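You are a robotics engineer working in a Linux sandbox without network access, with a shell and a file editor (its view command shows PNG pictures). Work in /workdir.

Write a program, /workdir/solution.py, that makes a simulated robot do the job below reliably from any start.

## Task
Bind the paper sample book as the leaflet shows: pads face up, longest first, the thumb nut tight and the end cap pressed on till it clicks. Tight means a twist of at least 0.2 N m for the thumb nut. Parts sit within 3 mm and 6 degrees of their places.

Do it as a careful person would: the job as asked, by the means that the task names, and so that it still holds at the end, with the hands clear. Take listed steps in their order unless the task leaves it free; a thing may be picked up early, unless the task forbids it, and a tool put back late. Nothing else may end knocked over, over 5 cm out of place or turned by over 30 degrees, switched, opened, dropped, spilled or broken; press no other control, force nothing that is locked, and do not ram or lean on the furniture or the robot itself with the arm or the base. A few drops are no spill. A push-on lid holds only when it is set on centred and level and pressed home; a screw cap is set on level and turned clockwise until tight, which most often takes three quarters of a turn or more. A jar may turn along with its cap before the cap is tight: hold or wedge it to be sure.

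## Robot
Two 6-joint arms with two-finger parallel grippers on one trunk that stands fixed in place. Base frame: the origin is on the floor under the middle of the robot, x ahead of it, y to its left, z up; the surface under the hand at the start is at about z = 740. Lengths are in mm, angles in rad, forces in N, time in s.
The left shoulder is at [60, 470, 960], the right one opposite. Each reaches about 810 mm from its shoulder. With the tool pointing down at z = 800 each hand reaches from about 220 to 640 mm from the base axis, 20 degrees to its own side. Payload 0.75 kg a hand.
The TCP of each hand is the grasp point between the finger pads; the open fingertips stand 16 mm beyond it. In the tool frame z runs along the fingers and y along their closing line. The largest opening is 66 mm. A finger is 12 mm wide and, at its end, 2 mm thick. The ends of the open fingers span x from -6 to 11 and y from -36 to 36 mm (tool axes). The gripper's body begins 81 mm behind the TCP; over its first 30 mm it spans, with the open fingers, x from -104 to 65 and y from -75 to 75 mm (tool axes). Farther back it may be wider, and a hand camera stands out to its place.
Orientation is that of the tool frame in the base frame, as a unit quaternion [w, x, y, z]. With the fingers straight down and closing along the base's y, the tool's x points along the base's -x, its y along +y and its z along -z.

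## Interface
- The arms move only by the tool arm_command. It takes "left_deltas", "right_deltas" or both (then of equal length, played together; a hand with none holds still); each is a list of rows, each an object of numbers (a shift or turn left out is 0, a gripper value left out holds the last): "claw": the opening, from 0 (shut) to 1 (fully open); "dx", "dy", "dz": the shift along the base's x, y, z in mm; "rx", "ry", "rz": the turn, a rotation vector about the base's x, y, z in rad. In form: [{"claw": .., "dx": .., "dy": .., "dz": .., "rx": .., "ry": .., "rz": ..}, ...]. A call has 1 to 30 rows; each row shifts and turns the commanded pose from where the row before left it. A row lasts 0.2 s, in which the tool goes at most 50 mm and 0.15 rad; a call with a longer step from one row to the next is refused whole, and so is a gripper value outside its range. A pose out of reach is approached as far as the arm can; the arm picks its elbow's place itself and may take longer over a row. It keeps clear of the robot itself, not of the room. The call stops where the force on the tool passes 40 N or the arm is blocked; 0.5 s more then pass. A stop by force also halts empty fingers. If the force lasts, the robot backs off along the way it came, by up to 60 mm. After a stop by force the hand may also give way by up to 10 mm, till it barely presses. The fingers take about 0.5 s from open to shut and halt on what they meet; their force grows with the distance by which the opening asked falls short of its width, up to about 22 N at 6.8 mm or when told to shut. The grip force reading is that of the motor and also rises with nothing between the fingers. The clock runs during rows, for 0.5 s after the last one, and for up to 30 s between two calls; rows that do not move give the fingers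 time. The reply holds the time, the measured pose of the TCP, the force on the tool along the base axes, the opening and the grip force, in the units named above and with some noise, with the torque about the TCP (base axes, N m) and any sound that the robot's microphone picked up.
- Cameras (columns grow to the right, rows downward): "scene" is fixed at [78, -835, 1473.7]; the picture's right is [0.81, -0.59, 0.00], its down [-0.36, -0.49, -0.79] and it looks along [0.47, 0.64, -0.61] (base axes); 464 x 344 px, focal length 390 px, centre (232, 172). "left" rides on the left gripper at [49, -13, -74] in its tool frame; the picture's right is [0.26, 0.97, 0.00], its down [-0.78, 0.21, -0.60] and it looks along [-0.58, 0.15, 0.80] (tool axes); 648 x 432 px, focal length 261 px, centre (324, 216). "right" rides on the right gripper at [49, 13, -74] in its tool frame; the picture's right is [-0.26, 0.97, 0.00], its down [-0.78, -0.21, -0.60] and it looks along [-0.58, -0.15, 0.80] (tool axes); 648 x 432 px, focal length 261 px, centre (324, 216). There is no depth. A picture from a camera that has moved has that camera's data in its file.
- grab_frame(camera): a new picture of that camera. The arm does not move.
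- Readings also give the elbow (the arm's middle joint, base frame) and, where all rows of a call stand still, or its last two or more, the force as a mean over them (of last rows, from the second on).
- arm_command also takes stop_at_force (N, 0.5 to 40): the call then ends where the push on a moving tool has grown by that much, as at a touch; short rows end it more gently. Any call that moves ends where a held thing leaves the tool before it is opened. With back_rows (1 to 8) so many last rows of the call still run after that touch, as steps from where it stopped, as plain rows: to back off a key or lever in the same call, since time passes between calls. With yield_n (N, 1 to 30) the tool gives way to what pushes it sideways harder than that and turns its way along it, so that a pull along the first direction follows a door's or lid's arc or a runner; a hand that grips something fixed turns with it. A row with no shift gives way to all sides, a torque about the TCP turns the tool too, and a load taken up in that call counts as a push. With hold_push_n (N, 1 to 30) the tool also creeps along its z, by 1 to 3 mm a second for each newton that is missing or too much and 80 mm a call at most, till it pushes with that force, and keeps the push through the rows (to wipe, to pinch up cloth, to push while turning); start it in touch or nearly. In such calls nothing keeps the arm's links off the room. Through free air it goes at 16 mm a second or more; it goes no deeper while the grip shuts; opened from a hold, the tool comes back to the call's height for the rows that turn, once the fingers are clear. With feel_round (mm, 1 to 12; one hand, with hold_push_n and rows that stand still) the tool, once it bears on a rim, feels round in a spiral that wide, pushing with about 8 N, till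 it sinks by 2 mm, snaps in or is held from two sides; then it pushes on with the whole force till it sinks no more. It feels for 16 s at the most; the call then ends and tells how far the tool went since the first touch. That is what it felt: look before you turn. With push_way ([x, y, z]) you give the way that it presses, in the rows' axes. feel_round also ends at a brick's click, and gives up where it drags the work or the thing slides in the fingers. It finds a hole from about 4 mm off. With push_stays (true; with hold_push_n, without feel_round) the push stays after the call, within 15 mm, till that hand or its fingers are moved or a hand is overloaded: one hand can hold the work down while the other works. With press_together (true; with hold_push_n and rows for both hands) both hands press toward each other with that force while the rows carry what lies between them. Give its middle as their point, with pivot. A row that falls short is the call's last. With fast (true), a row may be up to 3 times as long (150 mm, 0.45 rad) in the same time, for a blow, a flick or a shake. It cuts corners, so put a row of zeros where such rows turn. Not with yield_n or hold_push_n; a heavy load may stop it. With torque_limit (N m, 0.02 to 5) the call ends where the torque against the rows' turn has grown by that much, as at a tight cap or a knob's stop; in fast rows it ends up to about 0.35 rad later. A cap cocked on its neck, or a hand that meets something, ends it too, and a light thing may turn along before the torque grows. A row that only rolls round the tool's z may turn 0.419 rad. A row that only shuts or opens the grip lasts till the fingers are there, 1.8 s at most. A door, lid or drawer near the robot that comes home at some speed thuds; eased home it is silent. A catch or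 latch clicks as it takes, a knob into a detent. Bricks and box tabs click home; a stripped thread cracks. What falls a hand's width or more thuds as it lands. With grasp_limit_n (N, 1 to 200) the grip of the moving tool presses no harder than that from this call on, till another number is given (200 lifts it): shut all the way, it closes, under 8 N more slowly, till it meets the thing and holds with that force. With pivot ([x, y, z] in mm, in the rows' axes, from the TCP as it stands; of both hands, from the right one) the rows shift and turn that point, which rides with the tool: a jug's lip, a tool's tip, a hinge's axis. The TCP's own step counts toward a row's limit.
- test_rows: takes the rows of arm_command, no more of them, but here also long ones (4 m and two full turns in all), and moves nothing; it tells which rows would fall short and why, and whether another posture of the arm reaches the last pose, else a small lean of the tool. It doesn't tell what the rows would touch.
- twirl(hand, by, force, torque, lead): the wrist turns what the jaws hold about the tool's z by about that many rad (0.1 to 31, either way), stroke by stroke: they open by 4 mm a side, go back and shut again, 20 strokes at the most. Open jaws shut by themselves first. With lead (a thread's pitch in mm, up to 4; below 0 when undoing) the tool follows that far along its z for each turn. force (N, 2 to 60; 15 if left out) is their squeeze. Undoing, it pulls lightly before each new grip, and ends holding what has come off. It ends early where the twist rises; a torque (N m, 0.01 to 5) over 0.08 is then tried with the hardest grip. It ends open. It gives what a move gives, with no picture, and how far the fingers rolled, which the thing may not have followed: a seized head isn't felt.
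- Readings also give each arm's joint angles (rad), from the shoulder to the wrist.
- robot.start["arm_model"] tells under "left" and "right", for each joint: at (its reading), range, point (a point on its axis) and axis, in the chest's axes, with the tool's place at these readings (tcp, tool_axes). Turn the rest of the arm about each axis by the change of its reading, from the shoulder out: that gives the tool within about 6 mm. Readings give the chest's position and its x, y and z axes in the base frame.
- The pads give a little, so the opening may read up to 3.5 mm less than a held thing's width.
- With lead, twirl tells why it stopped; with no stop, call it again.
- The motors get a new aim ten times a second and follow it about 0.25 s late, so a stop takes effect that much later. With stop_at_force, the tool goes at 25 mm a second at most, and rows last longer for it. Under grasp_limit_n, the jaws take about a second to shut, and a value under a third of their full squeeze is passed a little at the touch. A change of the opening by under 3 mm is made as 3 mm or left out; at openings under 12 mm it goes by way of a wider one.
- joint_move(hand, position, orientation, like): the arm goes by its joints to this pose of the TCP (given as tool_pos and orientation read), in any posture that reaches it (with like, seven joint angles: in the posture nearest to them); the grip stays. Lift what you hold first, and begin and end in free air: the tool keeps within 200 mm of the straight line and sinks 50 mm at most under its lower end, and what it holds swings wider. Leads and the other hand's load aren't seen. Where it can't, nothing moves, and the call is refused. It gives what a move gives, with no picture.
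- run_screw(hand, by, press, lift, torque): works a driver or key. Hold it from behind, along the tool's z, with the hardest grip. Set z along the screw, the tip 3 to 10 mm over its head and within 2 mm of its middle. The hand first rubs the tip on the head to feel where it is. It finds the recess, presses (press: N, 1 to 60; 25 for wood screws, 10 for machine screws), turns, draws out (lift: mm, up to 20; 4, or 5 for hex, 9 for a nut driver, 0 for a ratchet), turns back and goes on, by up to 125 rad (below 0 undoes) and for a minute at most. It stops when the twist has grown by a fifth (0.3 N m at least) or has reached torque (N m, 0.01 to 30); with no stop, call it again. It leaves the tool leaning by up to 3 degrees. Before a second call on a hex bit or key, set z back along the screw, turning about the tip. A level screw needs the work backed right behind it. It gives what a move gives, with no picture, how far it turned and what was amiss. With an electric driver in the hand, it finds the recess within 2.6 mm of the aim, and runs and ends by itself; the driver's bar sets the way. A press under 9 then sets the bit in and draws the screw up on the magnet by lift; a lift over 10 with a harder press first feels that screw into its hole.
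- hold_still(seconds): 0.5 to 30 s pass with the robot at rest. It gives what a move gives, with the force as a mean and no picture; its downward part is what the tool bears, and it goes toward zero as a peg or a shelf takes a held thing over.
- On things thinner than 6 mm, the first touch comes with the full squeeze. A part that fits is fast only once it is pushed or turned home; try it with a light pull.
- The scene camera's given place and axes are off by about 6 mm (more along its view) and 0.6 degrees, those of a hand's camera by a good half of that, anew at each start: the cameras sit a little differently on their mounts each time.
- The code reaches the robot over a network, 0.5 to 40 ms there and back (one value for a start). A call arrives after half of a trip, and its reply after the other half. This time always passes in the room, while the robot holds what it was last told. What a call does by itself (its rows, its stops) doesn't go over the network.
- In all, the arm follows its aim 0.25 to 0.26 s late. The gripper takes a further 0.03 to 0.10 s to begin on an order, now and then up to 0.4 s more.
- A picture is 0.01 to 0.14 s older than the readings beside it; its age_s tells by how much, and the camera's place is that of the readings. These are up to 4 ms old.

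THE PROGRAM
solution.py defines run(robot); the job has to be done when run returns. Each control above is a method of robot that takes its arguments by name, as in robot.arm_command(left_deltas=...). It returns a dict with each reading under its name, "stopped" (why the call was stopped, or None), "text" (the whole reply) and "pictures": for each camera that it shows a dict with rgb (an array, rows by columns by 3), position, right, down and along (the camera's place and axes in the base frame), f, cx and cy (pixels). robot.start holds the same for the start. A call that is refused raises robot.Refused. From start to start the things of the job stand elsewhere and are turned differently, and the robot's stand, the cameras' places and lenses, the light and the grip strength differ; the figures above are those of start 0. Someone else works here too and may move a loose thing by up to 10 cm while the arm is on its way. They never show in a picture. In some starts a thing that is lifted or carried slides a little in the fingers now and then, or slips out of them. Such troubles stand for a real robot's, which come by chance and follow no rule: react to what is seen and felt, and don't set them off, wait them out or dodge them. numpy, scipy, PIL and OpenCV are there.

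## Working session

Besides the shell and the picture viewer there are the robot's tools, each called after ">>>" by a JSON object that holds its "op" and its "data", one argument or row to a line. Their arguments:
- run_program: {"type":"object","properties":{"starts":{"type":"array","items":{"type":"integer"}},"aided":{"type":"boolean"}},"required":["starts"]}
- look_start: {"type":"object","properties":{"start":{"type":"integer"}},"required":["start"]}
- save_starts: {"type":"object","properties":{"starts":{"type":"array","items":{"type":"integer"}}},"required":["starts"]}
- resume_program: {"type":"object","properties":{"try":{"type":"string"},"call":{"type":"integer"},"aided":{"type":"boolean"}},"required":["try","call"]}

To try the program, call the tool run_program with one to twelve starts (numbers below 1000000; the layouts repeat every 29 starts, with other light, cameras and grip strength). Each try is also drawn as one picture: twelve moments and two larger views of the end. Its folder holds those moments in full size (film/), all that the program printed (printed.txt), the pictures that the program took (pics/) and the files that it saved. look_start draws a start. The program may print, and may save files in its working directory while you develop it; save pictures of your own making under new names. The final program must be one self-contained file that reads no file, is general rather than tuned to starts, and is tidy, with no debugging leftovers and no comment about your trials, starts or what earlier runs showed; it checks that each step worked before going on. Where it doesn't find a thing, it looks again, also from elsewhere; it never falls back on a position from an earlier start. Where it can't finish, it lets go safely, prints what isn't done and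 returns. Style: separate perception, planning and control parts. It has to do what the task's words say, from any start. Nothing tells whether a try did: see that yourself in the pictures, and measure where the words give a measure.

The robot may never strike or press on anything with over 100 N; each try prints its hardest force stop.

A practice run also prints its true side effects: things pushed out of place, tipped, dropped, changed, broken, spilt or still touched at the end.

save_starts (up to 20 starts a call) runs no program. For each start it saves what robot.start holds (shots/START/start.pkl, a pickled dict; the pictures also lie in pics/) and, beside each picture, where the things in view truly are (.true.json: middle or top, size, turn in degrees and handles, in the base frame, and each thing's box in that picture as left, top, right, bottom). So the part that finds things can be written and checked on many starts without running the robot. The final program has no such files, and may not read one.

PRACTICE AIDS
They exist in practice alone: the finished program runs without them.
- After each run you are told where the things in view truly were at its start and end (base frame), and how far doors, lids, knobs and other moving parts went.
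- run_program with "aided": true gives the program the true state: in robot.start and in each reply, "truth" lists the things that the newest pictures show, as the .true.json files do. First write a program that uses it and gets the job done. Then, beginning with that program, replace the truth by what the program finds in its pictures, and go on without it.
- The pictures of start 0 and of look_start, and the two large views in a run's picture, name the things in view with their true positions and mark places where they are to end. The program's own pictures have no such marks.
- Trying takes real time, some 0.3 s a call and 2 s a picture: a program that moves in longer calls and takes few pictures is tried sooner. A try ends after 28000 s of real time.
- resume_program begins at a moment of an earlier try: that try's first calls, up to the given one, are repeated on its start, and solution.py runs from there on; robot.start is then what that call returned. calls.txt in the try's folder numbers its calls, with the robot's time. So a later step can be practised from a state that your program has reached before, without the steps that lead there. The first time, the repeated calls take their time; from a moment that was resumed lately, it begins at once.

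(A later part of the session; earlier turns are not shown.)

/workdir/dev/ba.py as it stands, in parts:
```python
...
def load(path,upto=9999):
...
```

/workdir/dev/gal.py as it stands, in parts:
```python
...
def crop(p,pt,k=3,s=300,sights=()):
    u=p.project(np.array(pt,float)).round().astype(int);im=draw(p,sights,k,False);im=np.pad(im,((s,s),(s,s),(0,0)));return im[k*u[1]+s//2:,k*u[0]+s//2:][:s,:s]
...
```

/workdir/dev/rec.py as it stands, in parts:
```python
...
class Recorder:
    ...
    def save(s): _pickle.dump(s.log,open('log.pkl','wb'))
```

>>> {"op": "run_program", "data": {
  "starts": [298,299,301,302,303,305,307,310,311,312,314,315]
}}

```text
start 298: the program ran to its end; ended at 1080 s after 840 calls; force stops 0; side effects: none; picture: runs/050_start298/film.png
truly, at the start (base frame, mm): sample book stand middle [385.0, -135.0, 797.0], turned 135.0 degrees; white sample pad middle [555.0, 50.0, 755.0], turned -85.0 degrees; pink sample pad middle [674.0, -346.0, 755.0], turned -95.0 degrees; yellow sample pad middle [504.0, -342.0, 755.0], turned -89.0 degrees; blue sample pad middle [640.0, 53.0, 755.0], turned -90.0 degrees; green sample pad middle [470.0, 47.0, 755.0], turned -85.0 degrees; orange sample pad middle [589.0, -344.0, 755.0], turned -95.0 degrees; purple sample pad middle [447.0, 210.0, 755.0], turned -93.0 degrees; cream sample pad middle [561.0, -525.0, 755.0], turned -111.0 degrees; red sample pad middle [617.0, 196.0, 755.0], turned -92.0 degrees; cover board middle [532.0, 203.0, 754.0], turned -92.0 degrees; clamp plate middle [349.0, -327.0, 743.0], turned -31.0 degrees; thumb nut middle [626.0, -119.0, 747.0], turned -23.0 degrees; end cap middle [631.0, -196.0, 748.0], turned -51.0 degrees; slat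 rest middle [555.0, 50.0, 746.0], turned -88.0 degrees; slat rest middle [532.0, 203.0, 746.0], turned -95.0 degrees
truly, at the end (base frame, mm): sample book stand middle [383.0, -141.0, 797.0], turned 131.0 degrees; white sample pad middle [383.0, -141.0, 757.0], turned 131.0 degrees; pink sample pad middle [387.0, -145.0, 764.0], turned 130.0 degrees; yellow sample pad middle [391.0, -149.0, 771.0], turned 130.0 degrees; blue sample pad middle [393.0, -153.0, 778.0], turned 131.0 degrees; green sample pad middle [398.0, -157.0, 785.0], turned 130.0 degrees; orange sample pad middle [401.0, -163.0, 792.0], turned 131.0 degrees; purple sample pad middle [405.0, -166.0, 799.0], turned 131.0 degrees; cream sample pad middle [408.0, -170.0, 806.0], turned 131.0 degrees; red sample pad middle [411.0, -174.0, 813.0], turned 131.0 degrees; cover board middle [415.0, -178.0, 819.0], turned 130.0 degrees; clamp plate middle [419.0, -183.0, 825.0], turned -49.0 degrees; thumb nut middle [428.0, -194.0, 835.0], turned 88.0 degrees; end cap middle [428.0, -194.0, 853.0], turned 134.0 degrees; slat rest middle [555.0, 50.0, 746.0], turned -88.0 degrees; slat rest middle [525.0, 204.0, 746.0], turned -94.0 degrees
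The orange pad has slipped out of the fingers.
The clamp plate has slipped out of the fingers.
The book is bound.

start 299: the program ran to its end; ended at 1087 s after 847 calls; force stops 0; side effects: none; picture: runs/050_start299/film.png
truly, at the start (base frame, mm): sample book stand middle [439.0, -42.0, 797.0], turned 162.0 degrees; white sample pad middle [589.0, 162.0, 755.0], turned -87.0 degrees; pink sample pad middle [552.0, -212.0, 755.0], turned -68.0 degrees; yellow sample pad middle [399.0, -286.0, 755.0], turned -62.0 degrees; blue sample pad middle [674.0, 162.0, 755.0], turned -92.0 degrees; green sample pad middle [504.0, 161.0, 755.0], turned -87.0 degrees; orange sample pad middle [475.0, -249.0, 755.0], turned -68.0 degrees; purple sample pad middle [447.0, 342.0, 755.0], turned -74.0 degrees; cream sample pad middle [421.0, -447.0, 755.0], turned -98.0 degrees; red sample pad middle [612.0, 382.0, 755.0], turned -73.0 degrees; cover board middle [530.0, 362.0, 754.0], turned -73.0 degrees; clamp plate middle [667.0, -145.0, 743.0], turned 69.0 degrees; thumb nut middle [600.0, -44.0, 747.0], turned 24.0 degrees; end cap middle [595.0, 24.0, 748.0], turned -102.0 degrees; slat rest middle [475.0, -249.0, 746.0], turned -64.0 degrees; slat rest middle [506.0, -456.0, 746.0], turned -96.0 degrees
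truly, at the end (base frame, mm): sample book stand middle [400.0, -67.0, 797.0], turned 147.0 degrees; white sample pad middle [400.0, -67.0, 757.0], turned 146.0 degrees; pink sample pad middle [406.0, -70.0, 764.0], turned 146.0 degrees; yellow sample pad middle [410.0, -72.0, 771.0], turned 146.0 degrees; blue sample pad middle [415.0, -75.0, 778.0], turned 146.0 degrees; green sample pad middle [419.0, -79.0, 785.0], turned 146.0 degrees; orange sample pad middle [424.0, -81.0, 792.0], turned 145.0 degrees; purple sample pad middle [428.0, -84.0, 799.0], turned 147.0 degrees; cream sample pad middle [433.0, -88.0, 806.0], turned 148.0 degrees; red sample pad middle [437.0, -90.0, 813.0], turned 147.0 degrees; cover board middle [442.0, -93.0, 819.0], turned 147.0 degrees; clamp plate middle [447.0, -97.0, 825.0], turned 147.0 degrees; thumb nut middle [459.0, -105.0, 835.0], turned 153.0 degrees; end cap middle [459.0, -105.0, 853.0], turned -25.0 degrees; slat rest middle [475.0, -249.0, 746.0], turned -64.0 degrees; slat rest middle [506.0, -456.0, 746.0], turned -96.0 degrees
The blue pad has slipped out of the fingers.
The book is bound.

start 301: the program ran to its end; ended at 854 s after 683 calls; force stops 0; side effects: none; picture: runs/050_start301/film.png
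truly, at the start (base frame, mm): sample book stand middle [415.0, -20.0, 797.0], turned 168.0 degrees; white sample pad middle [546.0, 179.0, 755.0], turned -93.0 degrees; pink sample pad middle [646.0, -266.0, 755.0], turned -102.0 degrees; yellow sample pad middle [478.0, -241.0, 755.0], turned -96.0 degrees; blue sample pad middle [631.0, 170.0, 755.0], turned -98.0 degrees; green sample pad middle [462.0, 188.0, 755.0], turned -93.0 degrees; orange sample pad middle [562.0, -253.0, 755.0], turned -102.0 degrees; purple sample pad middle [447.0, 340.0, 755.0], turned -79.0 degrees; cream sample pad middle [546.0, -412.0, 755.0], turned -89.0 degrees; red sample pad middle [615.0, 367.0, 755.0], turned -78.0 degrees; cover board middle [531.0, 354.0, 754.0], turned -78.0 degrees; clamp plate middle [328.0, -237.0, 743.0], turned -148.0 degrees; thumb nut middle [611.0, -89.0, 747.0], turned -153.0 degrees; slat rest middle [546.0, 179.0, 746.0], turned -96.0 degrees; slat rest middle [562.0, -253.0, 746.0], turned -98.0 degrees; slat rest middle [531.0, 354.0, 746.0], turned -81.0 degrees
truly, at the end (base frame, mm): sample book stand middle [366.0, -45.0, 797.0], turned 156.0 degrees; white sample pad middle [366.0, -45.0, 757.0], turned 156.0 degrees; pink sample pad middle [370.0, -47.0, 764.0], turned 156.0 degrees; yellow sample pad middle [376.0, -52.0, 771.0], turned 158.0 degrees; blue sample pad middle [380.0, -52.0, 778.0], turned 156.0 degrees; green sample pad middle [386.0, -55.0, 785.0], turned 156.0 degrees; orange sample pad middle [391.0, -57.0, 792.0], turned 157.0 degrees; purple sample pad middle [396.0, -59.0, 799.0], turned 156.0 degrees; cream sample pad middle [401.0, -61.0, 806.0], turned 156.0 degrees; red sample pad middle [406.0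, -64.0, 813.0], turned 156.0 degrees; cover board middle [411.0, -65.0, 819.0], turned 154.0 degrees; clamp plate middle [416.0, -68.0, 825.0], turned 156.0 degrees; thumb nut middle [430.0, -74.0, 835.0], turned -84.0 degrees; end cap middle [430.0, -74.0, 853.0], turned -134.0 degrees; slat rest middle [547.0, 179.0, 746.0], turned -96.0 degrees; slat rest middle [562.0, -253.0, 746.0], turned -98.0 degrees
The book is bound.

start 302: the program ran to its end; ended at 962 s after 755 calls; force stops 1, the hardest at 40 N; side effects: none; picture: runs/050_start302/film.png
truly, at the start (base frame, mm): sample book stand middle [393.0, -106.0, 797.0], turned 147.0 degrees; white sample pad middle [460.0, 87.0, 755.0], turned -77.0 degrees; pink sample pad middle [619.0, -344.0, 755.0], turned -111.0 degrees; yellow sample pad middle [457.0, -294.0, 755.0], turned -105.0 degrees; blue sample pad middle [544.0, 102.0, 755.0], turned -82.0 degrees; green sample pad middle [377.0, 73.0, 755.0], turned -77.0 degrees; orange sample pad middle [538.0, -319.0, 755.0], turned -111.0 degrees; purple sample pad middle [500.0, 268.0, 755.0], turned -62.0 degrees; cream sample pad middle [598.0, -549.0, 755.0], turned -76.0 degrees; red sample pad middle [654.0, 342.0, 755.0], turned -61.0 degrees; cover board middle [577.0, 305.0, 754.0], turned -61.0 degrees; clamp plate middle [779.0, -485.0, 753.0], turned -9.0 degrees; thumb nut middle [675.0, -130.0, 747.0], turned -30.0 degrees; end cap middle [350.0, -446.0, 748.0], turned 140.0 degrees; slat rest middle [460.0, 87.0, 746.0], turned -80.0 degrees
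truly, at the end (base frame, mm): sample book stand middle [394.0, -106.0, 797.0], turned 147.0 degrees; white sample pad middle [394.0, -105.0, 757.0], turned 146.0 degrees; pink sample pad middle [399.0, -110.0, 764.0], turned 147.0 degrees; yellow sample pad middle [404.0, -113.0, 771.0], turned 147.0 degrees; blue sample pad middle [409.0, -116.0, 778.0], turned 147.0 degrees; green sample pad middle [414.0, -118.0, 785.0], turned 147.0 degrees; orange sample pad middle [417.0, -122.0, 792.0], turned 147.0 degrees; purple sample pad middle [423.0, -124.0, 799.0], turned 147.0 degrees; cream sample pad middle [426.0, -127.0, 806.0], turned 147.0 degrees; red sample pad middle [432.0, -130.0, 813.0], turned 147.0 degrees; cover board middle [435.0, -132.0, 819.0], turned 147.0 degrees; clamp plate middle [441.0, -136.0, 825.0], turned -33.0 degrees; thumb nut middle [453.0, -145.0, 835.0], turned -136.0 degrees; end cap middle [453.0, -145.0, 853.0], turned -117.0 degrees; slat rest middle [465.0, 88.0, 746.0], turned -81.0 degrees
The book is bound.

start 303: the program ran to its end; ended at 1077 s after 824 calls; force stops 0; side effects: none; picture: runs/050_start303/film.png
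truly, at the start (base frame, mm): sample book stand middle [514.0, -77.0, 797.0], turned -9.0 degrees; white sample pad middle [482.0, 91.0, 755.0], turned -91.0 degrees; pink sample pad middle [600.0, -334.0, 755.0], turned -89.0 degrees; yellow sample pad middle [430.0, -348.0, 755.0], turned -83.0 degrees; blue sample pad middle [567.0, 85.0, 755.0], turned -96.0 degrees; green sample pad middle [397.0, 96.0, 755.0], turned -91.0 degrees; orange sample pad middle [515.0, -341.0, 755.0], turned -89.0 degrees; purple sample pad middle [555.0, 264.0, 755.0], turned -92.0 degrees; cream sample pad middle [446.0, -595.0, 755.0], turned -76.0 degrees; red sample pad middle [724.0, 253.0, 755.0], turned -91.0 degrees; cover board middle [639.0, 259.0, 754.0], turned -91.0 degrees; clamp plate middle [609.0, -524.0, 755.0], turned 138.0 degrees; thumb nut middle [693.0, -184.0, 747.0], turned 65.0 degrees; end cap middle [524.0, -469.0, 748.0], turned 61.0 degrees; slat rest middle [482.0, 91.0, 746.0], turned -94.0 degrees
truly, at the end (base frame, mm): sample book stand middle [511.0, -76.0, 797.0], turned -8.0 degrees; white sample pad middle [510.0, -76.0, 757.0], turned -7.0 degrees; pink sample pad middle [505.0, -75.0, 764.0], turned -7.0 degrees; yellow sample pad middle [500.0, -75.0, 771.0], turned -7.0 degrees; blue sample pad middle [495.0, -74.0, 778.0], turned -7.0 degrees; green sample pad middle [490.0, -72.0, 785.0], turned -7.0 degrees; orange sample pad middle [485.0, -72.0, 792.0], turned -7.0 degrees; purple sample pad middle [479.0, -71.0, 799.0], turned -7.0 degrees; cream sample pad middle [474.0, -70.0, 806.0], turned -7.0 degrees; red sample pad middle [468.0, -70.0, 813.0], turned -7.0 degrees; cover board middle [463.0, -69.0, 819.0], turned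 -7.0 degrees; clamp plate middle [455.0, -68.0, 825.0], turned 172.0 degrees; thumb nut middle [442.0, -67.0, 835.0], turned 58.0 degrees; end cap middle [442.0, -67.0, 853.0], turned -172.0 degrees; slat rest middle [482.0, 91.0, 746.0], turned -94.0 degrees
The book is bound.

start 305: the program ran to its end; ended at 886 s after 691 calls; force stops 0; side effects: none; picture: runs/050_start305/film.png
truly, at the start (base frame, mm): sample book stand middle [373.0, -104.0, 797.0], turned 15.0 degrees; white sample pad middle [518.0, 82.0, 755.0], turned -109.0 degrees; pink sample pad middle [633.0, -339.0, 755.0], turned -93.0 degrees; yellow sample pad middle [463.0, -341.0, 755.0], turned -87.0 degrees; blue sample pad middle [597.0, 50.0, 755.0], turned -114.0 degrees; green sample pad middle [440.0, 115.0, 755.0], turned -109.0 degrees; orange sample pad middle [548.0, -340.0, 755.0], turned -93.0 degrees; purple sample pad middle [527.0, 322.0, 755.0], turned -112.0 degrees; cream sample pad middle [498.0, -521.0, 755.0], turned -101.0 degrees; red sample pad middle [681.0, 252.0, 755.0], turned -111.0 degrees; cover board middle [604.0, 287.0, 754.0], turned -111.0 degrees; clamp plate middle [346.0, -499.0, 743.0], turned -13.0 degrees; thumb nut middle [676.0, -220.0, 747.0], turned -158.0 degrees; end cap middle [402.0, -193.0, 748.0], turned -79.0 degrees; slat rest middle [518.0, 82.0, 746.0], turned -112.0 degrees; slat rest middle [548.0, -340.0, 746.0], turned -89.0 degrees
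truly, at the end (base frame, mm): sample book stand middle [372.0, -105.0, 797.0], turned 16.0 degrees; white sample pad middle [372.0, -105.0, 757.0], turned 16.0 degrees; pink sample pad middle [366.0, -106.0, 764.0], turned 16.0 degrees; yellow sample pad middle [361.0, -108.0, 771.0], turned 16.0 degrees; blue sample pad middle [355.0, -110.0, 778.0], turned 16.0 degrees; green sample pad middle [350.0, -110.0, 785.0], turned 16.0 degrees; orange sample pad middle [345.0, -112.0, 792.0], turned 16.0 degrees; purple sample pad middle [341.0, -114.0, 799.0], turned 16.0 degrees; cream sample pad middle [334.0, -115.0, 806.0], turned 16.0 degrees; red sample pad middle [330.0, -117.0, 813.0], turned 16.0 degrees; cover board middle [325.0, -117.0, 819.0], turned 16.0 degrees; clamp plate middle [319.0, -119.0, 825.0], turned -164.0 degrees; thumb nut middle [305.0, -124.0, 835.0], turned 40.0 degrees; end cap middle [305.0, -124.0, 853.0], turned -60.0 degrees; slat rest middle [518.0, 82.0, 746.0], turned -112.0 degrees; slat rest middle [548.0, -340.0, 746.0], turned -89.0 degrees
The book is bound.

start 307: the program ran to its end; ended at 968 s after 749 calls; force stops 0; side effects: none; picture: runs/050_start307/film.png
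truly, at the start (base frame, mm): sample book stand middle [572.0, -164.0, 797.0], turned -6.0 degrees; white sample pad middle [502.0, 45.0, 755.0], turned -84.0 degrees; pink sample pad middle [672.0, -395.0, 755.0], turned -94.0 degrees; yellow sample pad middle [502.0, -395.0, 755.0], turned -88.0 degrees; blue sample pad middle [586.0, 50.0, 755.0], turned -89.0 degrees; green sample pad middle [417.0, 40.0, 755.0], turned -84.0 degrees; orange sample pad middle [587.0, -395.0, 755.0], turned -94.0 degrees; purple sample pad middle [411.0, 212.0, 755.0], turned -88.0 degrees; cream sample pad middle [571.0, -551.0, 755.0], turned -89.0 degrees; red sample pad middle [581.0, 212.0, 755.0], turned -87.0 degrees; cover board middle [496.0, 212.0, 754.0], turned -87.0 degrees; clamp plate middle [329.0, -308.0, 743.0], turned 178.0 degrees; thumb nut middle [445.0, -121.0, 747.0], turned 174.0 degrees; end cap middle [367.0, -443.0, 748.0], turned -78.0 degrees; slat rest middle [587.0, -395.0, 746.0], turned -90.0 degrees; slat rest middle [502.0, 45.0, 746.0], turned -87.0 degrees
truly, at the end (base frame, mm): sample book stand middle [570.0, -164.0, 797.0], turned -5.0 degrees; white sample pad middle [570.0, -163.0, 757.0], turned -5.0 degrees; pink sample pad middle [564.0, -165.0, 764.0], turned -6.0 degrees; yellow sample pad middle [558.0, -164.0, 771.0], turned -6.0 degrees; blue sample pad middle [553.0, -163.0, 778.0], turned -5.0 degrees; green sample pad middle [547.0, -162.0, 785.0], turned -5.0 degrees; orange sample pad middle [542.0, -162.0, 792.0], turned -5.0 degrees; purple sample pad middle [537.0, -162.0, 799.0], turned -5.0 degrees; cream sample pad middle [531.0, -160.0, 806.0], turned -5.0 degrees; red sample pad middle [526.0, -160.0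, 813.0], turned -5.0 degrees; cover board middle [520.0, -160.0, 819.0], turned -5.0 degrees; clamp plate middle [514.0, -159.0, 825.0], turned -5.0 degrees; thumb nut middle [500.0, -158.0, 835.0], turned 157.0 degrees; end cap middle [500.0, -158.0, 853.0], turned 28.0 degrees; slat rest middle [587.0, -395.0, 746.0], turned -90.0 degrees; slat rest middle [502.0, 45.0, 746.0], turned -87.0 degrees
The book is bound.

start 310: the program ran to its end; ended at 920 s after 724 calls; force stops 0; side effects: none; picture: runs/050_start310/film.png
truly, at the start (base frame, mm): sample book stand middle [464.0, -125.0, 797.0], turned -22.0 degrees; white sample pad middle [471.0, 83.0, 755.0], turned -92.0 degrees; pink sample pad middle [652.0, -304.0, 755.0], turned -98.0 degrees; yellow sample pad middle [483.0, -292.0, 755.0], turned -92.0 degrees; blue sample pad middle [555.0, 76.0, 755.0], turned -97.0 degrees; green sample pad middle [386.0, 91.0, 755.0], turned -92.0 degrees; orange sample pad middle [568.0, -298.0, 755.0], turned -98.0 degrees; purple sample pad middle [475.0, 257.0, 755.0], turned -81.0 degrees; cream sample pad middle [471.0, -497.0, 755.0], turned -111.0 degrees; red sample pad middle [644.0, 278.0, 755.0], turned -80.0 degrees; cover board middle [559.0, 268.0, 754.0], turned -80.0 degrees; clamp plate middle [544.0, -471.0, 750.0], turned 89.0 degrees; thumb nut middle [604.0, -84.0, 747.0], turned -20.0 degrees; end cap middle [341.0, -318.0, 748.0], turned -82.0 degrees; slat rest middle [471.0, 83.0, 746.0], turned -95.0 degrees; slat rest middle [559.0, 268.0, 746.0], turned -83.0 degrees
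truly, at the end (base frame, mm): sample book stand middle [461.0, -129.0, 797.0], turned -20.0 degrees; white sample pad middle [461.0, -128.0, 757.0], turned -19.0 degrees; pink sample pad middle [456.0, -127.0, 764.0], turned -20.0 degrees; yellow sample pad middle [451.0, -124.0, 771.0], turned -20.0 degrees; blue sample pad middle [446.0, -123.0, 778.0], turned -20.0 degrees; green sample pad middle [440.0, -122.0, 785.0], turned -20.0 degrees; orange sample pad middle [435.0, -119.0, 792.0], turned -20.0 degrees; purple sample pad middle [430.0, -117.0, 799.0], turned -20.0 degrees; cream sample pad middle [425.0, -115.0, 806.0], turned -20.0 degrees; red sample pad middle [420.0, -113.0, 813.0], turned -20.0 degrees; cover board middle [414.0, -112.0, 819.0], turned -20.0 degrees; clamp plate middle [409.0, -109.0, 825.0], turned -19.0 degrees; thumb nut middle [395.0, -105.0, 835.0], turned 158.0 degrees; end cap middle [395.0, -105.0, 853.0], turned -2.0 degrees; slat rest middle [471.0, 83.0, 746.0], turned -95.0 degrees; slat rest middle [559.0, 267.0, 746.0], turned -83.0 degrees
The book is bound.

start 311: the program ran to its end; ended at 987 s after 777 calls; force stops 1, the hardest at 40 N; side effects: none; picture: runs/050_start311/film.png
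truly, at the start (base frame, mm): sample book stand middle [515.0, -53.0, 797.0], turned -93.0 degrees; white sample pad middle [565.0, 158.0, 755.0], turned -90.0 degrees; pink sample pad middle [575.0, -284.0, 755.0], turned -93.0 degrees; yellow sample pad middle [405.0, -287.0, 755.0], turned -87.0 degrees; blue sample pad middle [650.0, 153.0, 755.0], turned -95.0 degrees; green sample pad middle [480.0, 162.0, 755.0], turned -90.0 degrees; orange sample pad middle [490.0, -285.0, 755.0], turned -93.0 degrees; purple sample pad middle [466.0, 345.0, 755.0], turned -101.0 degrees; cream sample pad middle [427.0, -431.0, 755.0], turned -99.0 degrees; red sample pad middle [631.0, 306.0, 755.0], turned -100.0 degrees; cover board middle [548.0, 326.0, 754.0], turned -100.0 degrees; clamp plate middle [703.0, -319.0, 743.0], turned 7.0 degrees; thumb nut middle [605.0, -46.0, 747.0], turned 95.0 degrees; end cap middle [443.0, -142.0, 748.0], turned -159.0 degrees; slat rest middle [490.0, -285.0, 746.0], turned -89.0 degrees; slat rest middle [565.0, 158.0, 746.0], turned -93.0 degrees
truly, at the end (base frame, mm): sample book stand middle [447.0, -1.0, 797.0], turned -67.0 degrees; white sample pad middle [448.0, -1.0, 757.0], turned -66.0 degrees; pink sample pad middle [446.0, 4.0, 764.0], turned -66.0 degrees; yellow sample pad middle [443.0, 9.0, 771.0], turned -66.0 degrees; blue sample pad middle [441.0, 14.0, 778.0], turned -66.0 degrees; green sample pad middle [439.0, 19.0, 785.0], turned -66.0 degrees; orange sample pad middle [437.0, 25.0, 792.0], turned -66.0 degrees; purple sample pad middle [434.0, 30.0, 799.0], turned -66.0 degrees; cream sample pad middle [433.0, 35.0, 806.0], turned -66.0 degrees; red sample pad middle [430.0, 39.0, 813.0],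 turned -66.0 degrees; cover board middle [429.0, 44.0, 819.0], turned -67.0 degrees; clamp plate middle [426.0, 50.0, 825.0], turned 113.0 degrees; thumb nut middle [419.0, 64.0, 835.0], turned 36.0 degrees; end cap middle [419.0, 64.0, 853.0], turned 151.0 degrees; slat rest middle [490.0, -285.0, 746.0], turned -89.0 degrees; slat rest middle [565.0, 157.0, 746.0], turned -93.0 degrees
The pink pad has slipped out of the fingers.
The book is bound.

start 312: the program ran to its end; ended at 948 s after 693 calls; force stops 1, the hardest at 42 N; side effects: none; picture: runs/050_start312/film.png
truly, at the start (base frame, mm): sample book stand middle [395.0, -235.0, 797.0], turned 165.0 degrees; white sample pad middle [501.0, 23.0, 755.0], turned -102.0 degrees; pink sample pad middle [654.0, -405.0, 755.0], turned -95.0 degrees; yellow sample pad middle [484.0, -403.0, 755.0], turned -89.0 degrees; blue sample pad middle [582.0, 0.0, 755.0], turned -107.0 degrees; green sample pad middle [419.0, 45.0, 755.0], turned -102.0 degrees; orange sample pad middle [569.0, -404.0, 755.0], turned -95.0 degrees; purple sample pad middle [462.0, 237.0, 755.0], turned -78.0 degrees; cream sample pad middle [611.0, -555.0, 755.0], turned -93.0 degrees; red sample pad middle [629.0, 266.0, 755.0], turned -77.0 degrees; cover board middle [546.0, 251.0, 754.0], turned -77.0 degrees; clamp plate middle [656.0, -642.0, 743.0], turned 154.0 degrees; thumb nut middle [654.0, -149.0, 747.0], turned -70.0 degrees; end cap middle [396.0, -319.0, 748.0], turned -36.0 degrees; slat rest middle [501.0, 23.0, 746.0], turned -105.0 degrees
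truly, at the end (base frame, mm): sample book stand middle [396.0, -235.0, 797.0], turned 166.0 degrees; white sample pad middle [396.0, -235.0, 757.0], turned 165.0 degrees; pink sample pad middle [401.0, -236.0, 764.0], turned 166.0 degrees; yellow sample pad middle [406.0, -238.0, 771.0], turned 166.0 degrees; blue sample pad middle [412.0, -239.0, 778.0], turned 165.0 degrees; green sample pad middle [418.0, -240.0, 785.0], turned 166.0 degrees; orange sample pad middle [423.0, -241.0, 792.0], turned 165.0 degrees; purple sample pad middle [428.0, -242.0, 799.0], turned 165.0 degrees; cream sample pad middle [433.0, -244.0, 806.0], turned 165.0 degrees; red sample pad middle [438.0, -245.0, 813.0], turned 165.0 degrees; cover board middle [443.0, -247.0, 819.0], turned 165.0 degrees; clamp plate middle [451.0, -248.0, 825.0], turned -14.0 degrees; thumb nut middle [464.0, -252.0, 835.0], turned -139.0 degrees; end cap middle [464.0, -252.0, 853.0], turned 48.0 degrees; slat rest middle [505.0, 22.0, 746.0], turned -106.0 degrees
The book is bound.

start 314: the program ran to its end; ended at 1011 s after 780 calls; force stops 0; side effects: none; picture: runs/050_start314/film.png
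truly, at the start (base frame, mm): sample book stand middle [622.0, -46.0, 797.0], turned 73.0 degrees; white sample pad middle [587.0, 173.0, 755.0], turned -80.0 degrees; pink sample pad middle [602.0, -279.0, 755.0], turned -104.0 degrees; yellow sample pad middle [434.0, -249.0, 755.0], turned -98.0 degrees; blue sample pad middle [671.0, 184.0, 755.0], turned -85.0 degrees; green sample pad middle [502.0, 163.0, 755.0], turned -80.0 degrees; orange sample pad middle [518.0, -264.0, 755.0], turned -104.0 degrees; purple sample pad middle [455.0, 367.0, 755.0], turned -63.0 degrees; cream sample pad middle [406.0, -461.0, 755.0], turned -92.0 degrees; red sample pad middle [608.0, 439.0, 755.0], turned -62.0 degrees; cover board middle [532.0, 403.0, 754.0], turned -62.0 degrees; clamp plate middle [674.0, -485.0, 743.0], turned -18.0 degrees; thumb nut middle [506.0, -84.0, 747.0], turned -6.0 degrees; end cap middle [383.0, -49.0, 748.0], turned -12.0 degrees; slat rest middle [587.0, 173.0, 746.0], turned -83.0 degrees; slat rest middle [532.0, 403.0, 746.0], turned -65.0 degrees
truly, at the end (base frame, mm): sample book stand middle [550.0, -118.0, 797.0], turned 62.0 degrees; white sample pad middle [551.0, -118.0, 757.0], turned 62.0 degrees; pink sample pad middle [548.0, -123.0, 764.0], turned 62.0 degrees; yellow sample pad middle [544.0, -128.0, 771.0], turned 62.0 degrees; blue sample pad middle [542.0, -133.0, 778.0], turned 62.0 degrees; green sample pad middle [540.0, -137.0, 785.0], turned 62.0 degrees; orange sample pad middle [537.0, -142.0, 792.0], turned 62.0 degrees; purple sample pad middle [535.0, -147.0, 799.0], turned 63.0 degrees; cream sample pad middle [533.0, -153.0, 806.0], turned 61.0 degrees; red sample pad middle [531.0, -157.0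, 813.0], turned 62.0 degrees; cover board middle [528.0, -161.0, 819.0], turned 62.0 degrees; clamp plate middle [525.0, -168.0, 825.0], turned -118.0 degrees; thumb nut middle [518.0, -180.0, 835.0], turned -168.0 degrees; end cap middle [518.0, -180.0, 853.0], turned -50.0 degrees; slat rest middle [586.0, 173.0, 746.0], turned -83.0 degrees; slat rest middle [532.0, 403.0, 746.0], turned -65.0 degrees
The book is bound.

start 315: the program ran to its end; ended at 891 s after 681 calls; force stops 0; side effects: none; picture: runs/050_start315/film.png
truly, at the start (base frame, mm): sample book stand middle [417.0, -205.0, 797.0], turned 115.0 degrees; white sample pad middle [471.0, 2.0, 755.0], turned -85.0 degrees; pink sample pad middle [592.0, -434.0, 755.0], turned -100.0 degrees; yellow sample pad middle [424.0, -415.0, 755.0], turned -94.0 degrees; blue sample pad middle [556.0, 5.0, 755.0], turned -90.0 degrees; green sample pad middle [386.0, 0.0, 755.0], turned -85.0 degrees; orange sample pad middle [508.0, -425.0, 755.0], turned -100.0 degrees; purple sample pad middle [451.0, 250.0, 755.0], turned -90.0 degrees; cream sample pad middle [493.0, -562.0, 755.0], turned -94.0 degrees; red sample pad middle [620.0, 245.0, 755.0], turned -89.0 degrees; cover board middle [536.0, 248.0, 754.0], turned -89.0 degrees; clamp plate middle [625.0, -679.0, 743.0], turned -52.0 degrees; thumb nut middle [647.0, -207.0, 747.0], turned 117.0 degrees; slat rest middle [471.0, 2.0, 746.0], turned -88.0 degrees; slat rest middle [508.0, -425.0, 746.0], turned -96.0 degrees; slat rest middle [578.0, -564.0, 746.0], turned -91.0 degrees
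truly, at the end (base frame, mm): sample book stand middle [415.0, -206.0, 797.0], turned 113.0 degrees; white sample pad middle [415.0, -207.0, 757.0], turned 114.0 degrees; pink sample pad middle [418.0, -211.0, 764.0], turned 113.0 degrees; yellow sample pad middle [420.0, -217.0, 771.0], turned 113.0 degrees; blue sample pad middle [422.0, -222.0, 778.0], turned 113.0 degrees; green sample pad middle [424.0, -226.0, 785.0], turned 114.0 degrees; orange sample pad middle [426.0, -232.0, 792.0], turned 114.0 degrees; purple sample pad middle [428.0, -237.0, 799.0], turned 113.0 degrees; cream sample pad middle [430.0, -242.0, 806.0], turned 113.0 degrees; red sample pad middle [433.0, -247.0, 813.0], turned 113.0 degrees; cover board middle [435.0, -251.0, 819.0], turned 113.0 degrees; clamp plate middle [438.0, -258.0, 825.0], turned 114.0 degrees; thumb nut middle [443.0, -271.0, 835.0], turned -112.0 degrees; end cap middle [443.0, -271.0, 853.0], turned -179.0 degrees; slat rest middle [471.0, 2.0, 746.0], turned -88.0 degrees; slat rest middle [508.0, -425.0, 746.0], turned -96.0 degrees
The book is bound.
```

```bash
cd /workdir; cmp solution.py runs/050_start315/solution.py && echo same; python3 - <<'E'
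from PIL import Image, ImageDraw
import glob, numpy as np, cv2
ds=sorted(glob.glob('runs/050_start*'))+['runs/049_start217']
W,H=384,320
sheet=Image.new('RGB',(W*5,H*3))
for i,d in enumerate(ds):
    fs=sorted(glob.glob(d+'/pics/*_left.png')+glob.glob(d+'/pics/*_right.png'))
    n=int(fs[-1].split('/')[-1][:3])
    fs=[f for f in fs if int(f.split('/')[-1][:3])>n*0.66]
    def score(f):
        hsv=cv2.cvtColor(np.array(Image.open(f).convert('RGB')),cv2.COLOR_RGB2HSV)
        m=(hsv[...,1]>50)&(hsv[...,2]>60); h=hsv[...,0]
        bh=cv2.morphologyEx(hsv[...,2],cv2.MORPH_BLACKHAT,np.ones((5,5),np.uint8))>35
        c=[];allm=np.zeros_like(m)
        for k in [(h>=25)&(h<40),(h>=48)&(h<80),(h>=95)&(h<118),(h>=120)&(h<145),(h>=150)&(h<174),((h<4)|(h>175))&(hsv[...,1]>120)]:
            mm=cv2.morphologyEx((m&k).astype(np.uint8),cv2.MORPH_OPEN,np.ones((3,3),np.uint8))
            mm=cv2.morphologyEx(mm,cv2.MORPH_CLOSE,np.ones((7,7),np.uint8))>0
            c.append((mm&bh).sum())
            if len(c) in (2,3,4): allm|=mm&bh
        ys,xs=np.nonzero(allm)
        return np.prod(np.minimum(np.array(c,float),120)+1), (np.median(xs),np.median(ys)) if len(xs) else (324,216)
    f=max(fs,key=lambda f:score(f)[0]); x,y=score(f)[1]
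    x=int(np.clip(x,120,648-120)); y=int(np.clip(y,100,432-100))
    im=Image.open(f).convert('RGB').crop((x-120,y-100,x+120,y+100)).resize((W,H),Image.LANCZOS)
    ImageDraw.Draw(im).text((4,4),d[-3:]+' '+f.split('/')[-1]+' of %d'%n,fill=(255,0,0))
    sheet.paste(im,((i%5)*W,(i//5)*H))
sheet.save('scratch/end050_letters.png')
E
```

```text
same
```

View /workdir/scratch/end050_letters.png

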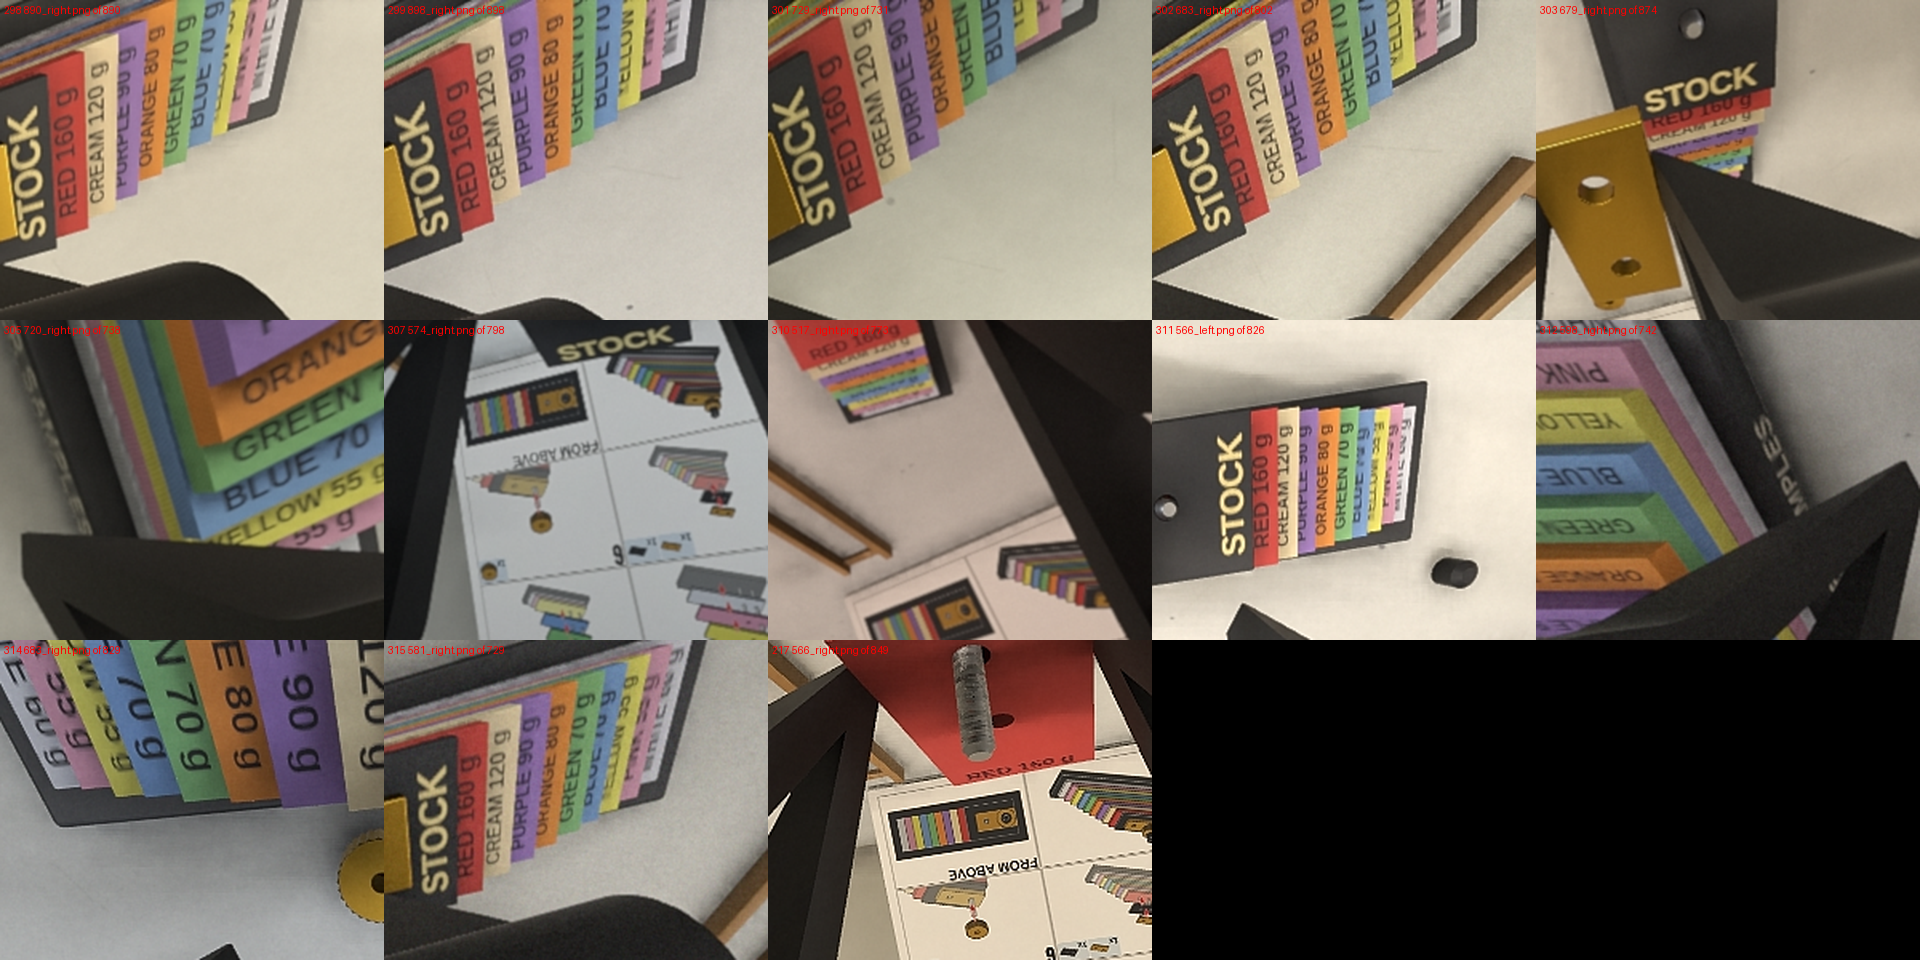

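```bash
cd /workdir; python3 - <<'E'
from PIL import Image, ImageDraw
import glob, json, numpy as np, cv2
S={'050_start303':(511,-76,-8),'050_start305':(372,-105,16),'050_start307':(570,-164,-5),'050_start310':(461,-129,-20),'050_start312':(396,-235,166),'049_start217':(525,-142,4)}
W,H=300,250
sheet=Image.new('RGB',(W*6,H*2))
for i,(d,(sx,sy,yaw)) in enumerate(S.items()):
    c=np.array([sx+35*np.cos(np.radians(yaw)),sy+35*np.sin(np.radians(yaw)),788.])
    fs=sorted(glob.glob(f'runs/{d}/pics/*_left.png')+glob.glob(f'runs/{d}/pics/*_right.png'))
    n=int(fs[-1].split('/')[-1][:3]); out=[]
    for f in fs:
        if int(f.split('/')[-1][:3])<n*0.6: continue
        j=json.load(open(f[:-3]+'json')); v=c-j['position']; z=v@j['along']
        if z<40: continue
        x,y=j['cx']+j['f']*(v@j['right'])/z,j['cy']+j['f']*(v@j['down'])/z; r=j['f']*62/z
        if not(0<x<648 and 0<y<432): continue
        hsv=cv2.cvtColor(np.array(Image.open(f).convert('RGB')),cv2.COLOR_RGB2HSV)
        yy,xx=np.mgrid[:432,:648]; m=(hsv[...,1]>45)&(hsv[...,2]>55)&(np.hypot(xx-x,yy-y)<r); h=hsv[...,0]
        bh=cv2.morphologyEx(hsv[...,2],cv2.MORPH_BLACKHAT,np.ones((5,5),np.uint8))>28
        s=[]
        for k in [(h>=22)&(h<40),(h>=45)&(h<80),(h>=95)&(h<118),(h>=120)&(h<145),(h>=150)&(h<174),((h<4)|(h>175))&(hsv[...,1]>120)]:
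            mm=cv2.morphologyEx(cv2.morphologyEx((m&k).astype(np.uint8),cv2.MORPH_OPEN,np.ones((2,2),np.uint8)),cv2.MORPH_CLOSE,np.ones((5,5),np.uint8))>0
            s.append(min((mm&bh).sum(),60)+1.)
        out.append((np.prod(s)*(-v[2]/np.linalg.norm(v))**3,f,x,y,r))
    for row,(_,f,x,y,r) in enumerate(sorted(out)[::-1][:2]):
        im=Image.open(f).convert('RGB').crop((int(x-1.2*r),int(y-r),int(x+1.2*r),int(y+r))).resize((W,H),Image.LANCZOS)
        ImageDraw.Draw(im).text((4,4),d[-3:]+' '+f.split('/')[-1],fill=(255,0,0)); sheet.paste(im,(i*W,row*H))
sheet.save('scratch/end050_six.png')
E
```

```text
(no output)
```

View /workdir/scratch/end050_six.png

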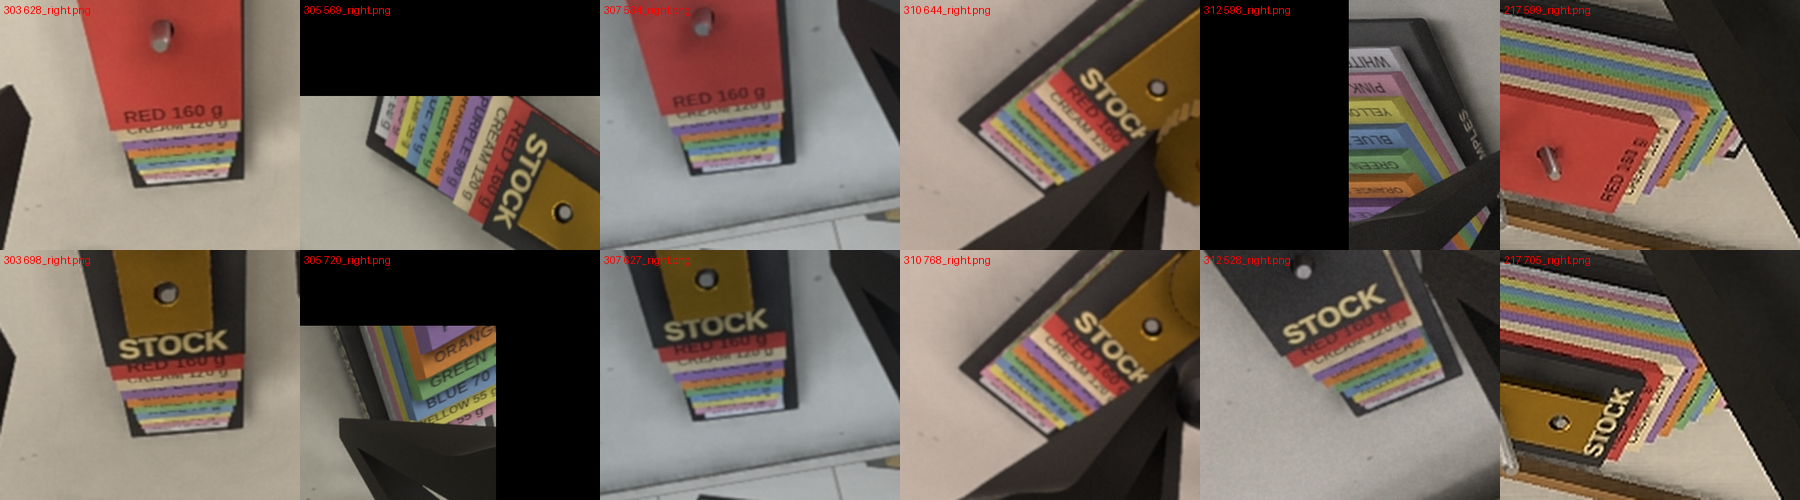

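```bash
cd /workdir && for f in runs/050_*/solution.py; do cmp solution.py "$f" && echo "same as $f"; done; python3 -m py_compile solution.py && echo compiles; wc -l solution.py; grep -nE "open\(|pickle|np\.load|imread|imwrite|\.save\(|truth|TODO|debug" solution.py | head; grep -nE "^(import|from) " solution.py
```

```text
same as runs/050_start298/solution.py
same as runs/050_start299/solution.py
same as runs/050_start301/solution.py
same as runs/050_start302/solution.py
same as runs/050_start303/solution.py
same as runs/050_start305/solution.py
same as runs/050_start307/solution.py
same as runs/050_start310/solution.py
same as runs/050_start311/solution.py
same as runs/050_start312/solution.py
same as runs/050_start314/solution.py
same as runs/050_start315/solution.py
compiles
2264 solution.py
3:import copy
4:from contextlib import suppress
5:from dataclasses import dataclass, replace
6:from itertools import product
8:import cv2
9:import numpy as np
10:from scipy.spatial.transform import Rotation
```

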